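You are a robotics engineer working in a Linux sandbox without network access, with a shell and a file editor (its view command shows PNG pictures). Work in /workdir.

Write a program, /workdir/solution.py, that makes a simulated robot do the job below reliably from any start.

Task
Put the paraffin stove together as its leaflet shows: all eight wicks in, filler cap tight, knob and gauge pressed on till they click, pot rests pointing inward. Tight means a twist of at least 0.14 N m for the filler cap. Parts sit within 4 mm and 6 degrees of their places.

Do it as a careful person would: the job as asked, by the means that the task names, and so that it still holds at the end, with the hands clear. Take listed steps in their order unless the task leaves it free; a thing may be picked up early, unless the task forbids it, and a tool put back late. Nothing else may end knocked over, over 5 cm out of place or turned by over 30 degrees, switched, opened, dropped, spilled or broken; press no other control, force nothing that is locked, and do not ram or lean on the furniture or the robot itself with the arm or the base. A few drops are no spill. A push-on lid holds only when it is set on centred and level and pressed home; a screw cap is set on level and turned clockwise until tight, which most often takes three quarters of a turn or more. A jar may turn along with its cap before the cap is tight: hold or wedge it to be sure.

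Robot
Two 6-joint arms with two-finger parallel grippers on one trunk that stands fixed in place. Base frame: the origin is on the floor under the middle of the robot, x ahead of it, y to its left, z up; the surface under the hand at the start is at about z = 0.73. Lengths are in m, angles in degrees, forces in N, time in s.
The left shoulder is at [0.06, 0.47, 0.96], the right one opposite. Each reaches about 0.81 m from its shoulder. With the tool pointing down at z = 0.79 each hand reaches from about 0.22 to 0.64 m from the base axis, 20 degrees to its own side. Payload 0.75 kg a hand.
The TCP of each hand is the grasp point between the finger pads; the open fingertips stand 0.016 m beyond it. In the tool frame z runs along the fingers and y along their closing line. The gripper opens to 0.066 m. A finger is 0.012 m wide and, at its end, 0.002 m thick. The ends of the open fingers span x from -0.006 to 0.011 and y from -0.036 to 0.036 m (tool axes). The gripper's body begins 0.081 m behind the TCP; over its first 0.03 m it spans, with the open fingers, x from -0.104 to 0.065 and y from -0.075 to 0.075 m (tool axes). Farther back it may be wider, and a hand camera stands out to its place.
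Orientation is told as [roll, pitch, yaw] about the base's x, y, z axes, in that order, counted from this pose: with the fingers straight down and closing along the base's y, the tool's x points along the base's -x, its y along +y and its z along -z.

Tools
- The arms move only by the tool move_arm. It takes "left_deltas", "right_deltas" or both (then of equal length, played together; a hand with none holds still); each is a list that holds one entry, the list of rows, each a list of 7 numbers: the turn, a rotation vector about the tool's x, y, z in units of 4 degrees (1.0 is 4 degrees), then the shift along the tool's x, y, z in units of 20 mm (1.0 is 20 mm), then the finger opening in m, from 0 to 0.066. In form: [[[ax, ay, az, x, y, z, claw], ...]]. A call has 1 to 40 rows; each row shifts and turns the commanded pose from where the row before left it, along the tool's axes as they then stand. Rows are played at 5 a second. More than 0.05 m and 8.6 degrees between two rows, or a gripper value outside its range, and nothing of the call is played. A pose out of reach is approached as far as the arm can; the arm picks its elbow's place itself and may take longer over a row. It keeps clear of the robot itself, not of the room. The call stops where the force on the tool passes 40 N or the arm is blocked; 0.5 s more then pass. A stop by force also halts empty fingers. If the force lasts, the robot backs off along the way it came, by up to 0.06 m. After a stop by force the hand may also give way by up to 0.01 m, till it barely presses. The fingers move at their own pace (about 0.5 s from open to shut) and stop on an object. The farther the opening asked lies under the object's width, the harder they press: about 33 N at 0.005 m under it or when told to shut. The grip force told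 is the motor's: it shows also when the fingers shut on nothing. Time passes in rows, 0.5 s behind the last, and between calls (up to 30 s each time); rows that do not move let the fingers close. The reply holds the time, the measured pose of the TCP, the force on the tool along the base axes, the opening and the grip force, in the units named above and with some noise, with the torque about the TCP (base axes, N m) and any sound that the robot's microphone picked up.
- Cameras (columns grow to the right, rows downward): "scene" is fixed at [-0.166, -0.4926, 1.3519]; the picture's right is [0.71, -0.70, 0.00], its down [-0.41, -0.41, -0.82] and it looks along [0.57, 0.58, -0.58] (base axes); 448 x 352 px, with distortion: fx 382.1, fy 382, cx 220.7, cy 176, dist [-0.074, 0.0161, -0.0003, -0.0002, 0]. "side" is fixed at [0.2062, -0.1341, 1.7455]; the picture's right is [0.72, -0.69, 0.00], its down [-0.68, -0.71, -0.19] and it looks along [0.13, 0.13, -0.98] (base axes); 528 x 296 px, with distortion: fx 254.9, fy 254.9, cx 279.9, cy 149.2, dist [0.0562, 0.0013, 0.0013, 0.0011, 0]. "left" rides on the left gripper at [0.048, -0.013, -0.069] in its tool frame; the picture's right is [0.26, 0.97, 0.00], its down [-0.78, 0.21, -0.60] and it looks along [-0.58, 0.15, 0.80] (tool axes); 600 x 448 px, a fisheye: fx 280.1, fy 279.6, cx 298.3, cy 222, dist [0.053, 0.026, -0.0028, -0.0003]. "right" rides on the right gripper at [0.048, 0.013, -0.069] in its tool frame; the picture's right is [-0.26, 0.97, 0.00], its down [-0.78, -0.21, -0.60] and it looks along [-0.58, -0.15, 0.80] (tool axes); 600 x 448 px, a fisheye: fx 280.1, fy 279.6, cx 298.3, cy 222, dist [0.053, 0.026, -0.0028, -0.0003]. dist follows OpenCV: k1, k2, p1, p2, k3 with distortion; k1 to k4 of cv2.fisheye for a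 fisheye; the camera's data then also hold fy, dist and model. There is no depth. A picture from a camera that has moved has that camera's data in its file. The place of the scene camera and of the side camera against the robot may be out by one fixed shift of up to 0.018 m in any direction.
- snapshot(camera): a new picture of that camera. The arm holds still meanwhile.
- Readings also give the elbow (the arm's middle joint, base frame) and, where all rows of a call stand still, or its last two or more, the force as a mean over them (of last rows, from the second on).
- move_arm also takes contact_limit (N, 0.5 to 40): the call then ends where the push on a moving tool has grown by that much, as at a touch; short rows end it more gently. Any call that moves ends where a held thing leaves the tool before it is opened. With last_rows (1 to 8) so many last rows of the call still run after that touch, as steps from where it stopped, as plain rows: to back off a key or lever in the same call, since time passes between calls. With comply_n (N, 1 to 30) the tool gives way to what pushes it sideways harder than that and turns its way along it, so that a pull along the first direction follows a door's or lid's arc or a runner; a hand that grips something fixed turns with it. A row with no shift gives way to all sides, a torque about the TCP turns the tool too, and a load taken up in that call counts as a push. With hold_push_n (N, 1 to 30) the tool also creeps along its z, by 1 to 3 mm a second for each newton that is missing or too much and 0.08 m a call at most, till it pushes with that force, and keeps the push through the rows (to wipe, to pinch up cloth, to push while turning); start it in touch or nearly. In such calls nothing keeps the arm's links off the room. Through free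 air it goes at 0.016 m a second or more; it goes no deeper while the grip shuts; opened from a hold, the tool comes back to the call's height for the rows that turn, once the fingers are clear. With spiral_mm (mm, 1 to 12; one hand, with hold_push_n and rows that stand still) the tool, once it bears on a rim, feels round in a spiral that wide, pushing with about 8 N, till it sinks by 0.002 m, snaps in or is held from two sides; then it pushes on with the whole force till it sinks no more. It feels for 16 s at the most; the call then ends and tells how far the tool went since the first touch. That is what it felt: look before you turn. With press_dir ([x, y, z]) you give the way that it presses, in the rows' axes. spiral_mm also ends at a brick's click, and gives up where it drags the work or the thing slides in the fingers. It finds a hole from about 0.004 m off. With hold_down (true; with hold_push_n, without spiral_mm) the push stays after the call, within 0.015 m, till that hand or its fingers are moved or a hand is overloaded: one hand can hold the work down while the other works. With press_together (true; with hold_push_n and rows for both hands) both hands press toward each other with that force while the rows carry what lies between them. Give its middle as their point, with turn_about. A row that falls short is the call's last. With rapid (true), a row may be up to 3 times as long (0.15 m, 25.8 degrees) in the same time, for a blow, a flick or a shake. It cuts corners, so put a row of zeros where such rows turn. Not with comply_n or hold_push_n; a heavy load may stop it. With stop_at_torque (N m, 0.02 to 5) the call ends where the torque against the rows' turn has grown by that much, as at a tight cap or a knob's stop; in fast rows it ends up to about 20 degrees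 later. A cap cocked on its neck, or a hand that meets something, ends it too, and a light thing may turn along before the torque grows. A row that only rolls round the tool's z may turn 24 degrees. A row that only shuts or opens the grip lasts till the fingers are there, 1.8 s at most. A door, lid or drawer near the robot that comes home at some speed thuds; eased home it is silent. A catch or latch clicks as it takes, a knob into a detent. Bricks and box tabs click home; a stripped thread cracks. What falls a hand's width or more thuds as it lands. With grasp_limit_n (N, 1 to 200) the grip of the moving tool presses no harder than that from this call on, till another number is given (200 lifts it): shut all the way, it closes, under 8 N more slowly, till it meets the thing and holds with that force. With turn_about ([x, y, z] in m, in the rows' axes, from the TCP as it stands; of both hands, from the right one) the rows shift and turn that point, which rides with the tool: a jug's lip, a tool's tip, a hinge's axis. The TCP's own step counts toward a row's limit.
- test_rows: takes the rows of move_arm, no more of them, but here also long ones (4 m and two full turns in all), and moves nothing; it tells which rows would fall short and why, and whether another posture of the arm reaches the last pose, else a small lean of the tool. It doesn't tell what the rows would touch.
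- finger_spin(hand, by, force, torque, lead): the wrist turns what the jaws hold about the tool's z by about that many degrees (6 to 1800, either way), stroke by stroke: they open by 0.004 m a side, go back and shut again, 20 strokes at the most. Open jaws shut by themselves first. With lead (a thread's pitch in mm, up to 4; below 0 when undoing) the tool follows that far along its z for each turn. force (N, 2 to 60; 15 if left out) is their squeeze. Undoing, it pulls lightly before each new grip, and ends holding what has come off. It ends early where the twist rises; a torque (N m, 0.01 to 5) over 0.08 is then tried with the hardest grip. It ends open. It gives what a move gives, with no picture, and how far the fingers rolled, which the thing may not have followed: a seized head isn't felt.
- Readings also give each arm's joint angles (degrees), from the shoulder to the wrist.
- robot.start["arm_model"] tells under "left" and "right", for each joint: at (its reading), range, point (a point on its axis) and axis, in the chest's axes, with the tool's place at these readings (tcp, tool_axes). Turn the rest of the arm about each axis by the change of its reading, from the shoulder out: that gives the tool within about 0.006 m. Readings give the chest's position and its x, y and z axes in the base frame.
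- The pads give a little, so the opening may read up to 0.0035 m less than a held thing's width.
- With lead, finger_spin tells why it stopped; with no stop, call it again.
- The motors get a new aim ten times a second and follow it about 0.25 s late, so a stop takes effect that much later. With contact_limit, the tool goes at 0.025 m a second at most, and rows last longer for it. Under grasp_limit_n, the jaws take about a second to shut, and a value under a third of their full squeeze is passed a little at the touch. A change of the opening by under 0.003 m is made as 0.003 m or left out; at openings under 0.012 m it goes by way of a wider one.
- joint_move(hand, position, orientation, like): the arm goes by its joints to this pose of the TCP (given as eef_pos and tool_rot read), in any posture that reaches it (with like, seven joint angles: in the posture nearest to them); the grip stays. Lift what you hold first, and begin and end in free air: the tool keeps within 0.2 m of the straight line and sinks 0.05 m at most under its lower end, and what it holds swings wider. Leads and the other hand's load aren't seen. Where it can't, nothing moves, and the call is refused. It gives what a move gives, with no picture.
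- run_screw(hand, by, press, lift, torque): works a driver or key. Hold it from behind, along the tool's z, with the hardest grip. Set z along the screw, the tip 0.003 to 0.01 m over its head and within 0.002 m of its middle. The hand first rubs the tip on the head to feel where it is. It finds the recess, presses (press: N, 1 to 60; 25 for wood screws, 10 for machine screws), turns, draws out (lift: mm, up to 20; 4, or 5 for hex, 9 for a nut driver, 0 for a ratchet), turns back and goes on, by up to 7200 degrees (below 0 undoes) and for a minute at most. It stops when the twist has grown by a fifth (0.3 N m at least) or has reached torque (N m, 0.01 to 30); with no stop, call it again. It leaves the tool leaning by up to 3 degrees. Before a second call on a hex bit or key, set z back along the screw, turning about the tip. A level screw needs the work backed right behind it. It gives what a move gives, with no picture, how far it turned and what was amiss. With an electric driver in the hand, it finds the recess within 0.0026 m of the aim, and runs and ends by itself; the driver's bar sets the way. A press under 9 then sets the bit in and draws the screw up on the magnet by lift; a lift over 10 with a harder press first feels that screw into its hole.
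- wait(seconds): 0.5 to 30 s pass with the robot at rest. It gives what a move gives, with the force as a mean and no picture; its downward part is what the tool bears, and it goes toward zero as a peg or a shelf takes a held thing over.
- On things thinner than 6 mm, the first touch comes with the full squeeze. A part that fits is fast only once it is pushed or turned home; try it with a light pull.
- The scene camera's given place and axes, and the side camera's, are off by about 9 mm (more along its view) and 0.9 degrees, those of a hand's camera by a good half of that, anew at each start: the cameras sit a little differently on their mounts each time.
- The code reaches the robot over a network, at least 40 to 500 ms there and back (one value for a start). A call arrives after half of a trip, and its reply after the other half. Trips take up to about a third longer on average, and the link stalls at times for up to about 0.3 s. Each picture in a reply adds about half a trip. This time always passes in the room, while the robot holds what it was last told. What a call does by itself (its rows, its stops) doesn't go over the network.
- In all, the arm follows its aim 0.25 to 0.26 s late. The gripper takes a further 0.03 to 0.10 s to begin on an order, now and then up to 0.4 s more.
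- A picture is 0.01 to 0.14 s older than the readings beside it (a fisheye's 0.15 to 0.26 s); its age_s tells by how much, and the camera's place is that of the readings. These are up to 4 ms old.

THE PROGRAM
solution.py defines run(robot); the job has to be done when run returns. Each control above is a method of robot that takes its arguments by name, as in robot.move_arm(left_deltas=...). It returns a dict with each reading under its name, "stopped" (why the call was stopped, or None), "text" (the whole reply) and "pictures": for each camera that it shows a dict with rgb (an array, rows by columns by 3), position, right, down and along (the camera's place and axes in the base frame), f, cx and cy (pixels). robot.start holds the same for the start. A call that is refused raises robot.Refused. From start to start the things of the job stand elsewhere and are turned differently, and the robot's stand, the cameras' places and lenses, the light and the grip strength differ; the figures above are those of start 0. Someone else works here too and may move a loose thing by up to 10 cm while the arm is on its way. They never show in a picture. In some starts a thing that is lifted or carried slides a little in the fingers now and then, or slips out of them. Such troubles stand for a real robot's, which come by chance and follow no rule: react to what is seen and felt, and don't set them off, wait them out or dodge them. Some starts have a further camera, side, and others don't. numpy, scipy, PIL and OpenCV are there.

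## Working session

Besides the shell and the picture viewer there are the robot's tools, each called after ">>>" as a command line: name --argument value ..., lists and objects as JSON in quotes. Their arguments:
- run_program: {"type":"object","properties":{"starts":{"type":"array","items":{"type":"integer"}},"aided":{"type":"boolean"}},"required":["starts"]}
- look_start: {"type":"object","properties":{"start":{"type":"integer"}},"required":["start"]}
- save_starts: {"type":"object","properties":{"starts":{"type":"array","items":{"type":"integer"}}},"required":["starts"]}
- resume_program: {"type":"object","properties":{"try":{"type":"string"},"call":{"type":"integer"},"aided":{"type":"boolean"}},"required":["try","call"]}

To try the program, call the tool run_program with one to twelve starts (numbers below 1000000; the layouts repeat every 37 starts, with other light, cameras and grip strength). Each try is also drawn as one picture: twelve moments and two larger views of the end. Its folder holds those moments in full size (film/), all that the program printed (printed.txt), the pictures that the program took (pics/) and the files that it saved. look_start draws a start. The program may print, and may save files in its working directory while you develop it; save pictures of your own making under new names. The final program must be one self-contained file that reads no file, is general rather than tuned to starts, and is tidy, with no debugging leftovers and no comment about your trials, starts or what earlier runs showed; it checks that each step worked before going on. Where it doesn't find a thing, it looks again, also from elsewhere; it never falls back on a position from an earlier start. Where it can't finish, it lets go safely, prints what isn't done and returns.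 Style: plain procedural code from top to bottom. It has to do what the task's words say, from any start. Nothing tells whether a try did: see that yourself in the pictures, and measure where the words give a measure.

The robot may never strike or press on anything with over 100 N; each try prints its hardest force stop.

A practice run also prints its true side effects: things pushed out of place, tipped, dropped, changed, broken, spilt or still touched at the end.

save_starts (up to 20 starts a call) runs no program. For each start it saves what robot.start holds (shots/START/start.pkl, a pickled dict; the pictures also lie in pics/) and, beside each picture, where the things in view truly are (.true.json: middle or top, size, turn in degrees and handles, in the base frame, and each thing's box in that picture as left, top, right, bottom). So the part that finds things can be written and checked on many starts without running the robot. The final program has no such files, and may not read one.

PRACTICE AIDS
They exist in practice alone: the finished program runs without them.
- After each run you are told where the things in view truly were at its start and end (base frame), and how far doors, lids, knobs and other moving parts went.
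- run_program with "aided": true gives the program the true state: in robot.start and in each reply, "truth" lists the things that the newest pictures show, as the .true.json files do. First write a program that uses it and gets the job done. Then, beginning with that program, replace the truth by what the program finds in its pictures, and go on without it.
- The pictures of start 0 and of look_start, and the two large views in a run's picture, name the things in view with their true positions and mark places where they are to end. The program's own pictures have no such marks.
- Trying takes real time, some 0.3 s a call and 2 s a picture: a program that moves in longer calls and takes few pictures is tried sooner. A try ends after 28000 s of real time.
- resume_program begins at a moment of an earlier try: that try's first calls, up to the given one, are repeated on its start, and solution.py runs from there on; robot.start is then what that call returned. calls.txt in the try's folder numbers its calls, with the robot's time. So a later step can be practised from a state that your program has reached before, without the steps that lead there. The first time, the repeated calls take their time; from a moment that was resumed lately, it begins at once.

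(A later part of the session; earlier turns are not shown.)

```bash
cd /workdir; ls; ls dev src; wc -l src/*.py; cat src/10_base.py src/20_camera.py src/30_calib.py
```

```text
dev
pics
runs
shots
solution.py
src
start0
v
dev:
__pycache__
arm0.py
cal.py
cam.py
collect.py
env.py
fing1.py
fing2.pkl
fing2.py
fr1.py
geo1.pkl
geo1.py
geo2.pkl
geo2.py
geo3.py
geo4.py
geo5.pkl
geo5.py
harness.py
kin.py
lay.py
lg.sh
lib.py
main.py
main_all.py
mont.py
plot.py
prof.py
refit.py
sh.py
show.py
sub.py
sweep.py
t1.py
t2.py
vw.py
worlds

src:
10_base.py
20_camera.py
30_calib.py
40_parts.py
45_survey.py
50_motion.py
60_plan.py
70_carry.py
80_tank.py
90_job.py
  235 src/10_base.py
  236 src/20_camera.py
  138 src/30_calib.py
  155 src/40_parts.py
  114 src/45_survey.py
  207 src/50_motion.py
   82 src/60_plan.py
  296 src/70_carry.py
  139 src/80_tank.py
  227 src/90_job.py
 1829 total
"""Puts the paraffin stove together with two arms, guided by the hand cameras."""
from types import SimpleNamespace as Record

import cv2
import numpy as np
from scipy import ndimage
from scipy.linalg import block_diag
from scipy.optimize import least_squares
from scipy.sparse.csgraph import dijkstra
from scipy.spatial.transform import Rotation

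# Lengths are in m and angles in degrees. A pose is a 4 x 4 matrix.
TABLE = 0.73
HANDS = ("left", "right")
SIDE = {"left": -1, "right": 1}
SHOULDER = {"left": np.array([0.06, 0.47, 0.96]), "right": np.array([0.06, -0.47, 0.96])}
DOWN = np.diag([-1.0, 1.0, -1.0])
FLANGE = np.array([[0.0, 0, 1], [0, 1, 0], [-1, 0, 0]])
JOINT_LOW = np.array([-170, -95, 14, -165, 12, -168])
JOINT_HIGH = np.array([170, 68, 170, 165, 121, 168])
STIFFNESS = np.array([4.5, 4.5, 4.5, 1.25, 1.25, 0.25])  # N m for each degree
OPEN = 0.066

arms = {}
world = Record(parts=[], racks={}, holes=[], seats=[], tank=None, back=1.0, clicks=0)


class Trouble(Exception):
    """A step did not work out; its caller may try again."""


# ---------------------------------------------------------------- geometry

def turn(axis, angle):
    c, s = np.cos(np.radians(angle)), np.sin(np.radians(angle))
    if axis == "x":
        return np.array([[1, 0, 0], [0, c, -s], [0, s, c]])
    if axis == "y":
        return np.array([[c, 0, s], [0, 1, 0], [-s, 0, c]])
    return np.array([[c, -s, 0], [s, c, 0], [0, 0, 1]])


def pose(rotation=np.eye(3), place=(0, 0, 0)):
    result = np.eye(4)
    result[:3, :3], result[:3, 3] = rotation, place
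    return result


def inverse(frame):
    return pose(frame[:3, :3].T, -frame[:3, :3].T @ frame[:3, 3])


def apply(frame, points):
    return np.asarray(points) @ frame[:3, :3].T + frame[:3, 3]


def shifted(frame, x=0.0, y=0.0, z=0.0):
    return pose(place=(x, y, z)) @ frame


def from_vector(vector):
    """The pose for a rotation vector in degrees followed by a shift."""
    return pose(Rotation.from_rotvec(vector[:3], degrees=True).as_matrix(), vector[3:])


def to_vector(frame):
    return np.r_[Rotation.from_matrix(frame[:3, :3]).as_rotvec(degrees=True), frame[:3, 3]]


def length(vector):
    return np.linalg.norm(vector, axis=-1)


def unit(vector):
    return vector / (length(vector)[..., None] + 1e-12)


def heading(vector):
    return np.degrees(np.arctan2(vector[1], vector[0]))


def wrap(angle, period=360):
    return (angle + period / 2) % period - period / 2


def leaning(bearing, lean, roll=0.0):
    """Tool axes with the fingers tipped from straight down toward a bearing."""
    return turn("z", bearing) @ turn("y", -lean) @ DOWN @ turn("z", roll)


# ---------------------------------------------------------------- the arms

def linkage(hand, joints):
    """The tool's pose, and a point and the axis of each joint."""
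    side, shoulder = SIDE[hand], SHOULDER[hand]
    upper = turn("z", side * joints[0]) @ turn("y", joints[1])
    elbow = shoulder + upper @ [0.06, 0, 0.3]
    lower = upper @ turn("y", joints[2] - 90)
    wrist = elbow + 0.3 * lower[:, 0]
    bent = lower @ turn("x", side * joints[3]) @ turn("y", joints[4])
    tool = pose(bent @ turn("x", side * joints[5]) @ FLANGE, wrist + 0.2 * bent[:, 0])
    axes = [[0, 0, side], upper[:, 1], upper[:, 1], side * lower[:, 0], bent[:, 1], side * bent[:, 0]]
    return tool, np.array([shoulder, shoulder, elbow, wrist, wrist, wrist]), np.array(axes)


def solve_joints(hand, tool):
    """The elbow-up joint angles for a tool pose, or None where the arm is too short."""
    side = SIDE[hand]
    wrist = tool[:3, 3] - 0.2 * tool[:3, 2] - SHOULDER[hand]
    upper, lower, span = np.hypot(0.06, 0.3), 0.3, length(wrist)
    if not 0.05 < span < upper + lower:
        return None
    rise = np.arcsin(wrist[2] / span)
    up = np.degrees(rise + np.arccos((upper ** 2 + span ** 2 - lower ** 2) / (2 * upper * span)))
    fore = np.degrees(rise - np.arccos((lower ** 2 + span ** 2 - upper ** 2) / (2 * lower * span)))
    lift = 90 - up - np.degrees(np.arctan(0.2))
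    rest = (turn("z", heading(wrist)) @ turn("y", -fore)).T @ tool[:3, :3] @ FLANGE.T
    swing, bend, roll = np.degrees([np.arctan2(rest[1, 0], -rest[2, 0]), np.arccos(np.clip(rest[0, 0], -1, 1)),
                                    np.arctan2(rest[0, 1], rest[0, 2])])
    return np.array([side * heading(wrist), lift, 90 - lift - fore, side * swing, bend, side * roll])


def true_tool(hand, joints):
    """Where the tool really is at these readings of the joints."""
    arm = arms[hand]
    return shifted(linkage(hand, joints + arm.offset)[0], *arm.shift)


def tool_now(hand):
    return true_tool(hand, arms[hand].joints)


def joints_for(hand, tool):
    """The readings at which the tool really is at this pose, or None where it is out of reach."""
    arm = arms[hand]
    joints = solve_joints(hand, shifted(tool, *-arm.shift))
    if joints is None:
        return None
    joints = joints - arm.offset
    return joints if np.all((JOINT_LOW < joints) & (joints < JOINT_HIGH)) else None


def take_readings(reply):
    world.clicks += "heard: snap" in reply.get("text", "")
    for hand, arm in arms.items():
        axes = Rotation.from_euler("xyz", reply[hand + "_tool_rot"], degrees=True).as_matrix() @ DOWN
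        arm.joints = solve_joints(hand, pose(axes, reply[hand + "_eef_pos"]))
        arm.width = reply[hand + "_grip_width"]
        arm.force = np.array(reply[hand + "_wrist_force"])


def set_up_arms(robot):
    world.robot = robot
    for hand in HANDS:
        side = SIDE[hand]
        axes = np.array([[-0.256 * side, 0.9667, 0], [-0.776, -0.2056 * side, -0.5963], [-0.5764, -0.1526 * side, 0.8027]])
        mount = pose(Rotation.from_matrix(axes.T).as_matrix(), [0.048, 0.013 * side, -0.069])
        arms[hand] = Record(offset=np.zeros(6), shift=np.zeros(3), mount=mount, grey=np.full(3, 150.0), grip=OPEN, load=None,
                            lag=np.array([[-0.13, -2.55, -0.35, -0.2, -0.1, -0.3], [0.1, -0.5, 0.0, 0.15, 0.05, -0.2]]))
    take_readings(robot.start)
    for hand in HANDS:
        anchor(hand)


def anchor(hand):
    """Makes the commanded pose known exactly, by an absolute move to where the tool is."""
    arm = arms[hand]
    arm.aim, tool = arm.joints, linkage(hand, arm.joints)[0]
    angles = Rotation.from_matrix(tool[:3, :3] @ DOWN).as_euler("xyz", degrees=True)
    try:
        take_readings(world.robot.joint_move(hand=hand, position=tool[:3, 3].tolist(), orientation=angles.tolist(),
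                                             like=np.insert(arm.joints, 2, 0).tolist()))
    except world.robot.Refused as refusal:
        LOG("   anchor refused", refusal)  #dev
        pass
    LOG("   anchor", arm.joints - arm.aim)  #dev


def send(hand, aims, grip=None, **options):
    """Plays a list of commanded joint angles, one row each, and returns the last reply."""
    arm = arms[hand]
    arm.grip = arm.grip if grip is None else float(np.clip(grip, 0, OPEN))
    frames = [linkage(hand, joints)[0] for joints in [arm.aim, *aims]]
    rows = [(to_vector(inverse(a) @ b) / [4, 4, 4, 0.02, 0.02, 0.02]).tolist() + [arm.grip]
            for a, b in zip(frames, frames[1:])]
    arm.aim = aims[-1]
    for first in range(0, len(rows), 40):
        reply = world.robot.move_arm(**{hand + "_deltas": [rows[first:first + 40]]}, **options)
        take_readings(reply)
        if reply["stopped"]:
            anchor(hand)
            break
    return reply


def in_rows(hand, start, corners, step=0.035, angle=7.0):
    """Cuts a path of joint angles into steps that fit into a row."""
    aims = []
    for end in corners:
        frames = [linkage(hand, start + (end - start) * share)[0] for share in np.linspace(0, 1, 6)]
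        moves = np.array([to_vector(inverse(a) @ b) for a, b in zip(frames, frames[1:])])
        count = int(np.ceil(5 * max(length(moves[:, :3]).max() / angle, length(moves[:, 3:]).max() / step, 0.1)))
        aims += [start + (end - start) * k / count for k in range(1, count + 1)]
        start = end
    return aims


def joint_lags(hand, joints):
    """How far each joint stays behind its command when it turns backward and forward."""
    reach = length(linkage(hand, joints)[1][3, :2] - SHOULDER[hand][:2])
    return arms[hand].lag + np.outer([-5.0, -2.5], [0, reach - 0.48, 0, 0, 0, 0])


def follow(hand, corners, step=0.035, grip=None, free=True, **options):
    """Moves through these joint angles, leading each joint by its friction; free moves refine that lead."""
    arm = arms[hand]
    path = in_rows(hand, arm.joints, corners, step)
    aims, way = [], np.zeros(6)
    for before, joints in zip([arm.joints] + path, path):
        change = joints - before
        way = np.where(np.abs(change) * len(path) > [0.02, 0.06, 0.05, 0.1, 0.1, 0.3], np.sign(change), way)
        back, forth = joint_lags(hand, joints)
        aims.append(joints + (forth + back) / 2 + way * (forth - back) / 2)
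    aims += [aims[-1] + [0, 0, 0, 0, 0, 1.6]] * free + [aims[-1]] * 3
    reply = send(hand, in_rows(hand, arm.aim, aims, 0.048, 8.4), grip, **options)
    if free and reply["stopped"]:
        raise Trouble("the %s arm was stopped: %s" % (hand, reply["stopped"]))
    if free:
        arm.lag += np.clip(0.45 * (path[-1] - arm.joints), -0.3, 0.3) * [way < 0, way > 0]
    return reply


def set_grip(hand, opening, **options):
    return send(hand, [arms[hand].aim] * 3, opening, **options)


# ---------------------------------------------------------------- pictures

# Colours as lightness, log(red / green) and log(green / blue), against the burner plate's grey.
TINTS = {"brass": ((-0.1, 0.22, 0.85), (2.0, 0.2, 0.38)), "green": ((-0.3, -0.45, 0.2), (1.0, 0.26, 0.25)),
         "red": ((-0.15, 0.85, 0.08), (1.0, 0.4, 0.3)), "white": ((0.45, 0.03, 0.06), (0.4, 0.1, 0.12)),
         "black": ((-0.6, 0.02, -0.03), (0.5, 0.13, 0.16)), "soot": ((-0.75, 0.09, 0.05), (0.4, 0.16, 0.2)),
         "steel": ((-0.28, 0.08, 0.08), (0.5, 0.16, 0.24)), "orange": ((0.2, 0.45, 0.35), (0.7, 0.28, 0.3))}
# Which way the colour changes on crossing an edge into the thing; "any" takes every change.
STEPS = {"any": (0, 0, 0), "dark": (-1, 0, 0), "light": (1, 0, 0), "brass": (0, 0.4, 0.9), "red": (0, 1, 0),
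         "white": (0.7, -0.5, -0.5)}

# A finger's corners in mm: across, out from its pad, and along the tool.
FINGER = np.array([[-2.3, 0, 16], [8.5, 0, 16], [8.5, 2.2, 16], [-2.3, 2.2, 16], [16.7, 4, -25], [16.7, 20, -25],
                   [-16, 4, -25], [-16, 20, -25], [-26, 7, -54], [-26, 24, -54], [19, 6, -40], [19, 25, -40]])
KNUCKLE = np.array([[x, out, z] for out in (6, 30) for x, z in ((19, -37), (28, -48), (29, -58), (19, -64), (-18, -62))])
FINGER_LINES = [((-1.56, 0, 14), (-24.25, 6.33, -48), (-1, 0, 0), 24, 7),
                ((8.88, 2.65, 14), (16.66, 19.82, -25), (0, 1, 0.4), 20, -99),
                ((0, -0.18, 15.42), (7, -0.22, 15.38), (0, 0, 1), 4, 15),
                ((5, 6.27, -56.28), (14, 6.25, -56.28), (0, 0, 1), 6, 38),
                ((7.8, 4.76, -30), (10.07, 5.96, -42), (-1, 0, 0), 6, 38)]


def on_finger(points, width, side):
    return (np.asarray(points) / 1000 + [0, width / 2, 0]) * [1, side, 1]


def project(view, points):
    """Pixels of points given in the camera's frame."""
    radius = length(points[..., :2]) + 1e-12
    angle = np.arctan2(radius, points[..., 2])
    scale = angle * (1 + sum(float(k) * (angle * angle) ** n for n, k in enumerate(view.dist, 1))) / radius
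    return view.centre + view.focal * points[..., :2] * scale[..., None]


def pixels_of(view, points):
    return project(view, apply(inverse(view.camera), points))


def sample(image, pixels):
    """The image's values at pixels of any array shape; zero outside of it."""
    flat = pixels.reshape(-1, 2).astype(np.float32)
    rows = np.resize(flat, (len(flat) // 1000 + 1, 1000, 2))
    values = cv2.remap(image, rows[..., 0], rows[..., 1], cv2.INTER_LINEAR)
    return values.reshape(-1, *image.shape[2:])[:len(flat)].reshape(pixels.shape[:-1] + image.shape[2:])


def filled(view, corners):
    """Which pixels a convex body with these corners covers."""
    between = corners[:, None, None] + np.linspace(0, 0.5, 5)[:, None] * (corners[None, :, None] - corners[:, None, None])
    pixels = pixels_of(view, between.reshape(-1, 3))
    mask = np.zeros(view.rgb.shape[:2], np.uint8)
    return cv2.fillConvexPoly(mask, cv2.convexHull(pixels.round().astype(np.int32)), 1)


def refresh(view):
    """Brings a view up to date with the calibration: its place, its colours and what the fingers leave free."""
    arm = arms[view.hand]
    view.tool = true_tool(view.hand, view.joints)
    view.camera = view.tool @ arm.mount
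    rgb = view.rgb.astype(np.float32) / arm.grey.astype(np.float32)
    channels = np.float32([[1 / 3, 1, 0], [1 / 3, -1, 1], [1 / 3, 0, -1]])
    view.shades, view.colour = rgb @ channels, np.log(rgb + 0.07) @ channels
    rows, columns = np.indices(view.rgb.shape[:2])
    hidden = np.hypot(columns - view.centre[0], rows - view.centre[1]) > 326
    hidden[[0, -1]] = hidden[:, [0, -1]] = True
    for side in (-1, 1):
        for corners in (FINGER, KNUCKLE):
            hidden |= filled(view, apply(view.tool, on_finger(corners, view.width, side))) > 0
    view.free = 1 - cv2.dilate(hidden.astype(np.float32), np.ones((5, 5)))
    return view


def as_view(hand, picture):
    arm = arms[hand]
    return refresh(Record(hand=hand, rgb=picture["rgb"], joints=arm.joints, width=arm.width, dist=picture["dist"],
                          focal=np.array([picture["f"], picture["fy"]]), centre=np.array([picture["cx"], picture["cy"]])))


def snap(hand):
    return as_view(hand, world.robot.snapshot(camera=hand)["pictures"][hand])


def likeness(colour, tint):
    """From 0 to 1, how much each pixel looks like a tint, given by its name or by its middle and spread."""
    middle, spread = TINTS[tint] if isinstance(tint, str) else tint
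    return 1 / (1 + (((colour - np.float32(middle)) / np.float32(spread)) ** 2).sum(axis=-1) ** 2)


# ---------------------------------------------------------------- fitting outlines to pictures
# An outline has a row for each point on an edge: place, direction along, direction outward, colour step.

def arc(middle, radius, step, count, first=0.0, last=360.0, outward=1):
< truncated lines 399-401 >
...* out, out @ turn("z", 90).T, outward * out, np.tile(STEPS[step], (count, 1))])


def line(start, end, outward, step, count):
    start, end = np.asarray(start, float), np.asarray(end, float)
    places = start + np.outer((np.arange(count) + 0.5) / count, end - start)
    return np.hstack([places, np.tile([*unit(end - start), *outward, *STEPS[step]], (count, 1))])


def edge_strengths(view, to_camera, outline, reach):
    """For each point: its pixel, its normal, and how strong an edge there is at offsets along that normal."""
    pixels, along, out = (project(view, apply(to_camera, outline[:, :3] + 1e-4 * step))
                          for step in (0, outline[:, 3:6], outline[:, 6:9]))
    along = unit(along - pixels)
    normals = along[:, ::-1] * [1, -1]
    normals *= np.sign(((out - pixels) * normals).sum(axis=1))[:, None]
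    offsets = np.arange(-reach - 2, reach + 2.01, 0.25)
    spots = pixels[:, None] + offsets[:, None] * normals[:, None]
    profile = sum(sample(view.shades, spots + k * along[:, None]) for k in (-1, 0, 1)) / 3
    slope = -4 * ndimage.gaussian_filter1d(profile, 2.5, axis=1, order=1)
    steps = outline[:, None, 9:]
    strength = np.where(steps.any(axis=2), (slope * steps).sum(axis=2), length(slope))
    seen = ndimage.minimum_filter1d(sample(view.free, spots), 9, axis=1) > 0.5
    return pixels, normals, offsets[8:-8], (strength * seen)[:, 8:-8], seen[:, len(offsets) // 2]


def edge_misses(view, to_camera, outline, reach):
    """How far, in pixels, each visible point lies from the strongest edge near it, and how that changes with its pose."""
    pixels, normals, offsets, strength, seen = edge_strengths(view, to_camera, outline, reach)
    best = np.clip((strength * (1 - 0.4 * (offsets / reach) ** 2)).argmax(axis=1), 1, len(offsets) - 2)
    before, peak, after = (strength[np.arange(len(best)), best + k] for k in (-1, 0, 1))
    found = (peak > 0.018) & (peak > 0.97 * np.maximum(before, after))
    misses = offsets[best] + np.clip(0.125 * (before - after) / np.minimum(before - 2 * peak + after, -1e-9), -0.3, 0.3)
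    nudges = np.diag([0.01] * 3 + [1e-5] * 3)
    slopes = [((project(view, apply(to_camera @ from_vector(nudge), outline[:, :3])) - pixels) * normals).sum(axis=1)
              / nudge.sum() for nudge in nudges]
    return misses[found], np.array(slopes).T[found], np.count_nonzero(seen | found)


def fit_outline(views, outline_from, guess, spread, reaches=(6, 5, 4, 3, 2, 1.5), start=None, pivot=(0, 0, 0), bloom=1e-3):
    """The pose near the guess at which a thing's outline lies on the edges in these views.

    spread gives the doubt about the guess: three turns about the pivot and three shifts, along the thing's own axes.
    bloom is the doubt, in pixels, about how much too large the whole outline shows.
    Returns the pose, the share of the visible points that lie on an edge, their number and what they tell.
    """
    lever = np.eye(6)
    lever[3:, :3] = np.radians(np.cross(np.eye(3), pivot)).T
    frame, prior = guess if start is None else start, block_diag(lever.T @ np.diag(1 / np.square(spread)) @ lever, bloom ** -2)
    for reach in reaches:
        found = []
        for view in views:
            to_camera = inverse(view.camera) @ frame
            found.append(edge_misses(view, to_camera, outline_from(inverse(to_camera)[:3, 3], view), reach))
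        misses, slopes = (np.concatenate([each[k] for each in found]) for k in (0, 1))
        slopes, gone, change = np.c_[slopes, np.ones(len(slopes))], np.r_[to_vector(inverse(guess) @ frame), 0], np.zeros(7)
        for width in (1.0, 0.5, 0.3, 0.2, 0.2, 0.2):
            weights = 4 / (1 + ((misses - slopes @ change) / (width * reach)) ** 2)
            told = slopes.T @ (slopes * weights[:, None])
            change = np.linalg.solve(told + prior, slopes.T @ (weights * misses) - prior @ gone)
        frame = frame @ from_vector(change[:6])
    count = np.count_nonzero(np.abs(misses - slopes @ change) < 0.7)
    return Record(pose=frame, share=count / max(sum(each[2] for each in found), 1), count=count, told=told[:6, :6])


def best_of(views, outline_from, frames):
    """Of several poses, the one whose outline lies on the strongest edges."""
    totals = np.zeros(len(frames))
    for view in views:
        outline = outline_from(apply(inverse(frames[len(frames) // 2]), view.camera[:3, 3]), view)
        to_cameras = inverse(view.camera) @ np.array(frames)
        pixels, out = (project(view, np.einsum("fij,pj->fpi", to_cameras[:, :3, :3], outline[:, :3] + 1e-4 * step)
                               + to_cameras[:, None, :3, 3]) for step in (0, outline[:, 6:9]))
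        soft, across = cv2.GaussianBlur(view.shades, (0, 0), 1.2), 2.5 * unit(out - pixels)
        change = sample(soft, pixels - across) - sample(soft, pixels + across)
        steps = outline[:, 9:]
        strength = np.where(steps.any(axis=1), (change * steps).sum(axis=2), length(change))
        totals += (np.clip(strength, 0, 0.6) * sample(view.free, pixels)).sum(axis=1)
    return frames[totals.argmax()]


def grid(*axes):
    return np.stack(np.meshgrid(*axes, indexing="ij"), axis=-1).reshape(-1, len(axes))



# ---------------------------------------------------------------- searching level planes

CELL = 0.002


def axes_round(middle, half):
    return [np.arange(m - h, m + h, CELL) for m, h in zip(middle[:2], np.broadcast_to(half, 2))]


def from_above(view, image, xs, ys, height):
    """An image of a view laid out on a level plane, and how well the view sees each spot: best from straight above."""
    spots = apply(inverse(view.camera), grid(xs, ys, [height]).reshape(len(xs), len(ys), 3)).astype(np.float32)
    pixels = project(view, spots)
    steep = np.float32(view.camera[2, 3] - height) / length(spots)
    return sample(image, pixels), sample(view.free, pixels) * ((steep > 0.53) & (spots[..., 2] > 0)) * steep ** 4


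def stamp(spots, radius):
    """A filter kernel that takes the mean over discs round these spots."""
    size = int(np.ceil((np.abs(spots[:, :2]).max() + radius) / CELL))
    cells = grid(*[np.arange(-size, size + 1) * CELL] * 2)
    inside = np.clip((radius - length(cells[:, None] - spots[:, :2]).min(axis=1)) / CELL + 0.5, 0, 1)
    return (inside / inside.sum()).reshape(2 * size + 1, -1).astype(np.float32)


def filtered(image, kernel):
    return cv2.filter2D(image.astype(np.float32), -1, kernel.astype(np.float32), borderType=cv2.BORDER_CONSTANT)


def peaks(match, xs, ys, count=1):
    """The highest peaks of a map, each with its place on the table."""
    rows, columns = np.nonzero(match == ndimage.maximum_filter(match, 7))
    return [(match[rows[k], columns[k]], np.array([xs[rows[k]], ys[columns[k]], TABLE]))
            for k in np.argsort(-match[rows, columns])[:count]]


def ring_match(views, xs, ys, radius, height):
    """How well the edges in these views agree on a level circle round each spot of a plane."""
    edges, seen = 0, 0.2
    for view in views:
        shades, free = from_above(view, view.shades, xs, ys, height)
        slope = np.gradient(shades, axis=0) + 1j * np.gradient(shades, axis=1)
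        doubled = (slope ** 2).sum(axis=2)
        edges, seen = edges + free * doubled / (np.abs(doubled) + 0.004), seen + free
    steps = np.arange(-round(radius / CELL) - 1, round(radius / CELL) + 2) * CELL
    spots = steps[:, None] + 1j * steps
    ring = np.clip(1 - np.abs(np.abs(spots) - radius) / CELL, 0, 1)
    ring = ring * np.exp(2j * np.angle(spots)) / ring.sum()
    return filtered(edges.real / seen, ring.real) + filtered(edges.imag / seen, ring.imag)


def mean_likeness(views, tint, xs, ys, height):
    """How much each spot of a plane looks like a tint in all the views that see it."""
    maps, seen = np.array([from_above(view, likeness(view.colour, tint), xs, ys, height) for view in views]).swapaxes(0, 1)
    return ((np.sqrt(np.maximum(maps, 0)) * seen).sum(axis=0) / (seen.sum(axis=0) + 0.1)) ** 2

# ---------------------------------------------------------------- the tank
# Its frame has the origin on the table under its middle.

TUBES = [0.034 * turn("z", 22.5 + 45 * k)[:, 0] + [0, 0, 0.1] for k in range(8)]
SOCKETS = [0.084 * turn("z", 90 * k)[:, 0] + [0, 0, 0.095] for k in range(4)]
NECK = np.array([0.068, -0.068, 0.070])
KNOB_SPINDLE = np.array([-0.068, -0.068, 0.068])
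GAUGE_SPINDLE = np.array([0.068, 0.068, 0.068])
DECK, PLATE, RIM = 0.056, 0.0923, 0.099


def at_height(point, height):
    return np.array([point[0], point[1], height])


def behind(points, eye, radius, bottom, top, bore=0.0):
    """Which points an upright cylinder or tube round the origin hides from the eye."""
    rays = eye - points
    first, last = (np.clip((level - points[:, 2]) / np.maximum(rays[:, 2], 1e-6), 0, 1) for level in (bottom, top))
    nearest = np.clip(-(points * rays)[:, :2].sum(axis=1) / (length(rays[:, :2]) ** 2 + 1e-12), first, last)
    radii = [length((points + share[:, None] * rays)[:, :2]) for share in (nearest, first, last)]
    return (last > first) & (radii[0] < radius) & (np.maximum(*radii[1:]) >= bore)


def tank_outline(eye, view):
    """The edges of the tank that show from a place in its frame."""
    facing = heading(eye)
    hidden = np.degrees(np.arccos(min(1, 0.066 / length(eye[:2])))) + 6
    edges = [arc([0, 0, 0.0981], 0.0643, "any", 60, facing + hidden, facing + 360 - hidden),
             arc([0, 0, 0.0993], 0.0193, "light", 12, facing + 110, facing + 250), arc(at_height(NECK, 0.0696), 0.0093, "dark", 20),
             arc(at_height(KNOB_SPINDLE, 0.0556), 0.017, "red", 24), arc(at_height(GAUGE_SPINDLE, 0.0556), 0.017, "light", 24)]
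    edges += [arc(at_height(tube, 0.0982), 0.0043, "dark", 12) for tube in TUBES]
    for socket in SOCKETS:
        for k in range(4):
            out, along = turn("z", 90 * k).T[:2]
            edges.append(line(socket + 0.0057 * out - 0.004 * along, socket + 0.0057 * out + 0.004 * along, out, "dark", 4))
    outline = np.concatenate(edges)
    return outline[~behind(outline[:, :3], eye, 0.063, 0.088, RIM) | (outline[:, 2] > 0.09)]


def spot_tubes(view, middle, half):
    """How well the ring of brass tubes shows in a view within half of a place, and its rough pose."""
    xs, ys = axes_round(middle, half + 0.045)
    brass, seen = from_above(view, likeness(view.colour, "brass"), xs, ys, TABLE + 0.097)
    brass, found = brass * (seen > 0), []
    for yaw in range(0, 45, 5):
        ring = np.array(TUBES) @ turn("z", yaw).T
        match = filtered(brass, stamp(ring, 0.007)) - filtered(brass, stamp(ring @ turn("z", 22.5), 0.004))
        score, place = peaks(match, xs, ys)[0]
        found.append((score, pose(turn("z", yaw), place)))
    return max(found, key=lambda each: each[0])


def redness(view, tank):
    disc = arc(at_height(KNOB_SPINDLE, DECK), 0.012, "red", 24)[:, :3]
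    return sample(likeness(view.colour, "red"), pixels_of(view, apply(tank, disc))).mean()


def sight_tank(views, middle, half):
    """Notes in each view that shows the bare tank how it stands against the camera; returns these views."""
    spotted = [(view, frame) for view in views for score, frame in [spot_tubes(view, middle, half)] if score > 0.25]
    if not spotted:
        return []

    def turned(frame, yaw):
        return frame @ pose(turn("z", 45 * round((yaw - heading(frame[:, 0])) / 45)))

    yaw = max(range(0, 360, 15), key=lambda yaw: sum(redness(view, turned(frame, yaw)) for view, frame in spotted))
    return [view for view, frame in spotted if measure_tank(view, turned(frame, yaw), [5, 5, 5, 0.01, 0.01, 0.015])]


def measure_tank(view, guess, spread):
    fit = fit_outline([view], tank_outline, guess, spread)
    view.sight = Record(pose=inverse(view.camera) @ fit.pose, told=fit.told)
    view.fit = fit  #dev
    return fit.share > 0.6 and fit.count > 100


# ---------------------------------------------------------------- calibration

def finger_outline(eye, view):
    edges = []
    for side in (-1, 1):
        for start, end, outward, count, least in FINGER_LINES:
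            if 1000 * (view.width / 2 - side * eye[1]) > least:
                edges.append(line(*on_finger([start, end], view.width, side), np.multiply(outward, [1, side, 1]), "dark", count))
    return np.concatenate(edges)


def fit_fingers(hand, views):
    """Finds how the camera sits on the hand from the outline of the fingers; tells whether that worked."""
    arm = arms[hand]
    for view in views:
        view.camera, view.free = arm.mount, np.ones_like(view.free)
    steps = np.arange(-0.018, 0.0181, 0.002)
    start = best_of(views, finger_outline, [pose(place=shift) for shift in grid(steps, steps, steps)])
    fit = fit_outline(views, finger_outline, np.eye(4), [0.8] * 3 + [0.007] * 3, (10, 8, 6, 4, 3, 2, 1.5), start)
    if fit.share > 0.6:
        arm.mount = inverse(fit.pose) @ arm.mount
        arm.fingers = Record(pose=inverse(arm.mount), told=fit.told)
    return fit.share > 0.6


def whitened(sight, predicted, floor):
    """The miss between a measured pose and a predicted one, in units of what the measurement can tell."""
    doubt = 4 * np.linalg.inv(sight.told) + np.diag(np.square(floor))
    return np.linalg.solve(np.linalg.cholesky(doubt), to_vector(inverse(sight.pose) @ predicted))


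def adjust_arms(views):
    """Finds each arm's joint offsets, its place and its camera's mount from sights of the tank. Returns their misses."""
    mounts = {hand: inverse(arm.fingers.pose) for hand, arm in arms.items()}
    spread = [1, 0.5, 0.5, 2.5, 3, 4, 0.006, 0.006, 0.006]

    def misses(values):
        world.tank = pose(turn("z", values[0]), [*values[1:3], TABLE])
        rest = []
        for (hand, arm), part in zip(arms.items(), values[3:].reshape(2, 15)):
            arm.offset, arm.shift, arm.mount = part[:6], part[6:9], from_vector(part[9:]) @ mounts[hand]
            rest += [part[:9] / spread, whitened(arm.fingers, inverse(arm.mount), [0.15] * 3 + [0.0002] * 3)]
        sights = [whitened(view.sight, inverse(true_tool(view.hand, view.joints) @ arms[view.hand].mount) @ world.tank,
                           [0.08] * 3 + [0.00015] * 3) for view in views]
        return np.concatenate(sights + rest)

    first = views[-1].camera @ views[-1].sight.pose
    values = np.r_[heading(first[:, 0]), first[:2, 3], np.zeros(30)]
    scale = np.r_[1, 0.005, 0.005, np.tile(np.r_[spread, [0.3] * 3, [0.001] * 3], 2)]
    for loss in ("soft_l1", "cauchy"):
        values = least_squares(misses, values, x_scale=scale, loss=loss, f_scale=2, max_nfev=25).x
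    return length(misses(values)[:6 * len(views)].reshape(-1, 6))


def plate_grey(views):
    """The colour of the tank's grey plate to a camera."""
    ring = apply(world.tank, arc([0, 0, PLATE], 0.049, "any", 60)[:, :3])
    return np.median([colour for view in views for pixels in [pixels_of(view, ring)]
                      for colour in sample(view.rgb, pixels)[sample(view.free, pixels) > 0.5]], axis=0)
```

```bash
cd /workdir; cat src/40_parts.py src/45_survey.py
```

```text
# ---------------------------------------------------------------- the parts
# A part's frame has the origin under its middle; a pot rest's is under its post, with x along its bar.
# Rings are the level circles that show as edges: radius, height, colour step and which side of them shows.

SHAPES = {
    "cap": Record(radius=0.0163, height=0.017, hollow=False, tint="black", side="any",
                  rings=[(0.0163, 0.017, "any", "far"), (0.0163, 0, "any", "near")]),
    "gauge": Record(radius=0.013, height=0.022, hollow=False, tint="white", side="any",
                    rings=[(0.0086, 0.022, "dark", "all"), (0.013, 0.021, "light", "far")]),
    "knob": Record(radius=0.014, height=0.021, hollow=False, tint="red", side="red",
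                   rings=[(0.014, 0.021, "red", "far"), (0.014, 0, "red", "near")]),
    "wick": Record(radius=0.0037, height=0.062, hollow=False, tint="white", side="white",
                   rings=[(0.0036, 0.0616, "any", "far"), (0.0036, 0.0004, "any", "near")]),
    "inner sleeve": Record(radius=0.0255, height=0.074, hollow=True, tint="steel", side="any",
                           rings=[(0.023, 0.0735, "dark", "all"), (0.0254, 0.0735, "light", "far"), (0.0254, 0, "dark", "near"),
                                  (0.023, 0, "any", "far")]),
    "outer sleeve": Record(radius=0.0443, height=0.068, hollow=True, tint="soot", side="dark",
                           rings=[(0.0421, 0.0668, "dark", "all"), (0.0443, 0.0668, "any", "far"), (0.0443, 0, "dark", "near"),
                                  (0.0421, 0, "light", "far")]),
    "heat shield": Record(radius=0.0605, height=0.088, hollow=True, tint="white", side="any",
                          rings=[(0.058, 0.087, "dark", "all"), (0.0605, 0.087, "light", "far"), (0.0605, 0, "any", "near"),
                                 (0.058, 0, "any", "far")]),
    "flame spreader": Record(radius=0.029, height=0.0115, hollow=False, tint="brass", side=None,
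                             rings=[(0.029, 0.0115, "brass", "all")])}
POST = np.array([[-0.0046, -0.0046, 0], [0.0046, 0.0046, 0.148]])
BAR = np.array([[0.0046, -0.0046, 0.138], [0.05, 0.0046, 0.148]])
RACKS = {"wick": Record(holes=grid([-0.018, 0.018], [-0.054, -0.018, 0.018, 0.054], [0.006]), depth=0.02, rise=0.062, tilt=0),
         "pot rest": Record(holes=grid([0], [-0.063, -0.021, 0.021, 0.063], [0.016]), depth=0.028, rise=0.03, tilt=3.3)}


def height_of(kind):
    return BAR[1, 2] if kind == "pot rest" else SHAPES[kind].height


def seeing(views, point, count=3):
    """The views that have a point in their free part and look at it most steeply."""
    views = [view for view in views if apply(inverse(view.camera), point)[2] > 0
             and sample(view.free, pixels_of(view, point[None]))[0] > 0.5]
    return sorted(views, key=lambda view: unit(point - view.camera[:3, 3])[2])[:count]


def colour_at(views, points):
    """The median colour of these points in the views that see them."""
    colours = [sample(view.colour, pixels)[sample(view.free, pixels) > 0.5]
               for view in views for pixels in [pixels_of(view, points)]]
    colours = np.concatenate(colours + [np.zeros((0, 3))])
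    return np.median(colours, axis=0) if len(colours) else np.full(3, 9.0)


def round_outline(kind):
    """A function that gives the edges of a round part as they show from a place in its frame."""
    shape = SHAPES[kind]

    def outline_from(eye, view):
        facing, half = heading(eye), np.degrees(np.arccos(min(1, shape.radius / length(eye[:2]))))
        spans = {"all": (0, 360), "far": (facing + half, facing + 360 - half), "near": (facing - half, facing + half)}
        edges = [arc([0, 0, height], radius, step, int((16 + 800 * radius) * np.ptp(spans[part]) / 360), *spans[part])
                 for radius, height, step, part in shape.rings]
        for out in [turn("z", facing + way * half)[:, 0] for way in (-1, 1) if shape.side and half > 20]:
            edges.append(line(shape.radius * out, shape.radius * out + [0, 0, shape.height], out, shape.side, int(250 * shape.height)))
        outline = np.concatenate(edges)
        return outline[(length(outline[:, :2]) > shape.radius - 0.001) | (outline[:, 2] > 0.001)
                       | ~behind(outline[:, :3], eye, 1, shape.height - 0.001, shape.height, shape.radius - 0.004)]

    return outline_from


def looks_like(kind, views, frame):
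    shape = SHAPES[kind]
    radius, height = (shape.radius - 0.001, shape.height - 0.012) if shape.hollow else (0.82 * shape.radius, shape.height)
    score = likeness(colour_at(views, apply(frame, arc([0, 0, height], radius, "any", 16)[:, :3])), shape.tint)
    if kind == "gauge":
        score = min(score, likeness(colour_at(views, apply(frame, [[0, 0, height]])), "orange"))
    return score


def spot_round(kind, views, middle, half):
    """The rough pose of a round part that stands on the table within half of a place, or None."""
    shape = SHAPES[kind]
    xs, ys = axes_round(middle, np.add(half, shape.radius + 0.005))
    found = []
    for match, place in peaks(ring_match(views, xs, ys, shape.radius, TABLE + shape.height), xs, ys, 6):
        colour = looks_like(kind, seeing(views, place + [0, 0, shape.height]), pose(place=place))
        if match > 0.3 and colour > 0.3:
            found.append((match * np.sqrt(colour), pose(place=place)))
    return max(found, key=lambda each: each[0])[1] if found else None


def spot_pattern(image, xs, ys, spots, gaps, radius, yaws):
    """How well and where a map is high at the spots of a pattern and low at its gaps."""
    found = []
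    for yaw in yaws:
        axes = turn("z", yaw)
        match, place = peaks(filtered(image, stamp(spots @ axes.T, radius)) - filtered(image, stamp(gaps @ axes.T, radius)), xs, ys)[0]
        found.append((match, pose(axes, place)))
    return max(found, key=lambda each: each[0])


def spot_rack(kind, views, middle, half, yaws, holes):
    """How well and where the tops of the wicks or pot rests in these holes of their rack show."""
    xs, ys = axes_round(middle, np.add(half, 0.1))
    if kind == "wick":
        white = mean_likeness(views, "white", xs, ys, TABLE + 0.066)
        gaps = np.concatenate([holes + shift for shift in grid([-0.012, 0.012], [-0.012, 0.012], [0])])
        return spot_pattern(white, xs, ys, holes, gaps, 0.004, yaws)
    black = mean_likeness(views, "black", xs, ys, TABLE + 0.16)
    bars = np.concatenate([holes + [x, 0, 0] for x in np.arange(0.009, 0.054, 0.004)])
    gaps = np.concatenate([bars + [0, y, 0] for y in (-0.016, 0.016)] + [holes + [x, 0, 0] for x in (-0.006, 0.068)])
    return spot_pattern(black, xs, ys, bars, gaps, 0.005, yaws)


def spot_tank(views, middle, half, yaws):
    """How well and where the tank's green deck shows, whatever stands on it."""
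    xs, ys = axes_round(middle, np.add(half, 0.1))
    border = np.concatenate([arc(corner, 0.045, "any", 7, heading(corner) - 45, heading(corner) + 45)
                             for corner in grid([-0.057, 0.057], [-0.057, 0.057], [0])]
                            + [line(*np.array([[0.102, -0.057, 0], [0.102, 0.057, 0]]) @ turn("z", yaw).T, turn("z", yaw)[:, 0], "any", 11)
                               for yaw in range(0, 360, 90)])
    inside, outside = (border[:, :3] + way * border[:, 6:9] for way in (-0.009, 0.012))
    return spot_pattern(mean_likeness(views, "green", xs, ys, TABLE + 0.04), xs, ys, inside, outside, 0.007, yaws)


def box_outline(eye, low, high):
    """The edges of a box that show against what lies behind it, and those of its lighter top."""
    edges, bounds = [], np.array([low, high])
    for along, a, b in ((0, 1, 2), (1, 2, 0), (2, 0, 1)):
        for i, j in ((0, 0), (0, 1), (1, 0), (1, 1)):
            ends, out = bounds.copy(), np.zeros(3)
            ends[:, a], ends[:, b], out[[a, b]] = bounds[i, a], bounds[j, b], [i - 0.5, j - 0.5]
            faces, count = np.count_nonzero((eye - ends[0]) * out > 0), 4 + int(250 * (high[along] - low[along]))
            if faces == 1:
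                edges.append(line(*ends, unit(out), "any", count))
            elif faces == 2 and out[2] > 0:
                edges.append(line(*ends, unit(out * [1, 1, 0]), "light", count))
    return np.concatenate(edges)


def through_box(points, eye, low, high):
    """Which points lie on a ray from the eye that passes through a box."""
    shares = (np.array([low, high])[:, None] - eye) / (points - eye + 1e-12)
    return shares.min(axis=0).max(axis=1) < np.minimum(shares.max(axis=0).min(axis=1), 1)


def rest_outline(sunk):
    """A function that gives the edges of a pot rest whose post is hidden up to a height."""
    def outline_from(eye, view):
        post = POST + [[0, 0, sunk], [0, 0, 0]]
        edges = [box_outline(eye, *post), box_outline(eye, *BAR)]
        outline = np.concatenate([part[~through_box(part[:, :3] + 3e-4 * part[:, 6:9], eye, *other)]
                                  for part, other in zip(edges, (BAR, post))])
        return outline[(outline[:, 2] > sunk) | (sunk == 0)]

    return outline_from


# ---------------------------------------------------------------- looking round

SURVEY = [(0.52, 0.30, 12), (0.42, 0.30, 0), (0.29, 0.28, 0), (0.29, 0.04, 0), (0.39, 0.05, 8), (0.46, 0.08, 20)]
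WORKSPACE = ([0.47, 0.0], [0.26, 0.42])


def survey_poses(hand):
    return [pose(leaning(0, lean), [x, -SIDE[hand] * y, 1.02]) for x, y, lean in SURVEY]


def viewing_pose(hand, point, distance, roll, swing, lean):
    """A reachable pose, well above the table, with a point in the free part of the picture; or None."""
    bearing = heading(point - SHOULDER[hand])
    for share, farther, more in grid([1, 0.6, 0.2], [0, 0.04, 0.09, 0.14], range(0, 60 - lean, 3)):
        axes = turn("z", bearing + share * swing) @ turn("y", -lean - more) @ turn("z", -share * swing) @ DOWN @ turn("z", roll)
        tool = pose(axes, point - axes @ ((distance + farther) * np.array([-0.2, 0, 0.98]) + arms[hand].mount[:3, 3]))
        joints = joints_for(hand, tool)
        if joints is not None and joints[2] > 32 and tool[2, 3] > 0.95 and tool[0, 3] < 0.56:
            return tool
    return None


def glance(hand, tool):
    """Takes a picture from a pose high above everything."""
    follow(hand, [joints_for(hand, tool)], grip=OPEN)
    return snap(hand)


def learn_camera(hand):
    """Finds a camera's place on its hand, and its rough colours, from the fingers against the wall."""
    arm = arms[hand]
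    for lean in (50, 60, 40):
        views = [glance(hand, pose(leaning(0, lean), [0.42, -SIDE[hand] * 0.25, 1.08]))]
        set_grip(hand, 0.04)
        views.append(snap(hand))
        arm.grey = 0.6 * np.median(views[0].rgb[views[0].free > 0], axis=0)
        if fit_fingers(hand, [refresh(view) for view in views]):
            return
    raise Trouble("the %s camera does not make out its fingers" % hand)


def calibrate():
    """Looks over the table and round the tank with each hand, and fits the arms to what was seen. Returns the views."""
    views, sights = [], []
    follow("right", [joints_for("right", home("right"))])
    for hand in HANDS:
        learn_camera(hand)
        views += [glance(hand, tool) for tool in survey_poses(hand)]
        sights += sight_tank([view for view in views if view.hand == hand], [0.52, 0.05], 0.24)
        if not sights:
            raise Trouble("the tank is not in sight")
        middle = at_height(np.median([(view.camera @ view.sight.pose)[:3, 3] for view in sights], axis=0), TABLE + 0.1)
        tools = [viewing_pose(hand, middle, 0.24, *way) for way in ((-120, 0, 6), (-50, 60, 20), (0, 0, 30), (50, -60, 20), (120, 0, 6))]
        close = [glance(hand, tool) for tool in tools if tool is not None]
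        views, sights = views + close, sights + sight_tank(close, middle, 0.08)
        follow(hand, [joints_for(hand, home(hand))])
    adjust_arms(sights)
    for hand in HANDS:
        arms[hand].grey = plate_grey([refresh(view) for view in sights if view.hand == hand])
    sights = [view for view in views if measure_tank(refresh(view), world.tank, [1, 1, 1, 0.003, 0.003, 0.003])]
    misses = adjust_arms(sights)
    LOG("calibration", misses.round(1), *[(arm.offset, arm.shift * 1000) for arm in arms.values()])  #dev
    if min(sum(view.hand == hand and miss < 5 for view, miss in zip(sights, misses)) for hand in HANDS) < 5:
        raise Trouble("the views of the tank disagree")
    return [refresh(view) for view in views]


def look_round(roll):
    """Views of the whole table; with a roll, more of them from other places and with the hands turned by it."""
    views = []
    for hand in HANDS:
        points = grid([0.36, 0.58], [-SIDE[hand] * 0.24, -SIDE[hand] * 0.06], [TABLE + 0.03]) if roll else []
        for tool in survey_poses(hand) + [viewing_pose(hand, point, 0.3, SIDE[hand] * roll, 0, 0) for point in points]:
            if tool is not None:
                travel(hand, tool, OPEN)
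                views.append(snap(hand))
    return views


def find_parts(views):
    """Notes where each part and the two racks stand."""
    loose = {kind: spot_round(kind, views, *WORKSPACE) for kind in SHAPES if kind != "wick"}
    racks = {kind: spot_rack(kind, views, *WORKSPACE, range(0, 180, 3), rack.holes) for kind, rack in RACKS.items()}
    LOG("racks", [round(float(match), 2) for match, _ in racks.values()])  #dev
    missing = [kind for kind, frame in loose.items() if frame is None] + [kind for kind, (match, _) in racks.items() if match < 0.2]
    if missing:
        raise Trouble("not in sight: " + ", ".join(missing))
    posts = np.concatenate([RACKS["pot rest"].holes + [0.003, 0, height] for height in (0.06, 0.08)])
    ways = [racks["pot rest"][1], racks["pot rest"][1] @ pose(turn("z", 180), (0.062, 0, 0))]
    world.racks = {"wick": racks["wick"][1], "pot rest": max(ways, key=lambda rack: sum(
        likeness(colour_at(views, apply(rack, [post])), "soot") for post in posts))}
    world.holes = [Record(kind=kind, pose=world.racks[kind] @ pose(turn("y", rack.tilt), place), place=place, depth=rack.depth,
                          rise=rack.rise, on_tank=False) for kind, rack in RACKS.items() for place in rack.holes]
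    standing = [(kind, frame, None) for kind, frame in loose.items()] + [(hole.kind, hole.pose, hole) for hole in world.holes]
    world.parts = [Record(kind=kind, pose=frame, hole=hole, held=False, fitted=False, goal=None, mishaps=[]) for kind, frame, hole in standing]
    skin = np.concatenate([apply(part.pose, corners_of(part.kind)) for part in world.parts])
    world.low, world.high = skin[:, :2].min(axis=0), skin[:, :2].max(axis=0)
    world.back = max(world.high[0] + 0.025, world.tank[0, 3] + 0.16)
    map_room(views)


def map_room(views):
    """Notes the places among the parts and on the bare top to their left, each with its distance from strange things."""
    xs, ys = np.arange(world.low[0], world.back - 0.05, CELL), np.arange(world.low[1], world.high[1] + 0.2, CELL)
    bare = np.zeros((len(xs), len(ys)))
    for low, high in ((-0.15, 0), (0.06, 0.12)):
        patch = grid(xs[:100:5], world.high[1] + np.linspace(low, high, 10), [TABLE])
        colour = colour_at([view for view in views if view.hand == "left"], patch)
        bare += mean_likeness(views, (colour, (1.2, 0.2, 0.25)), xs, ys, TABLE)
    bare = (ndimage.median_filter(bare, 7) > 0.45) | (ys < world.high[1])
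    room = CELL * ndimage.distance_transform_edt(np.pad(bare, [(0, 0), (0, 1)]))[:, :-1]
    world.spots = np.c_[grid(xs[::5], ys[::5]), room[::5, ::5].ravel()]
```

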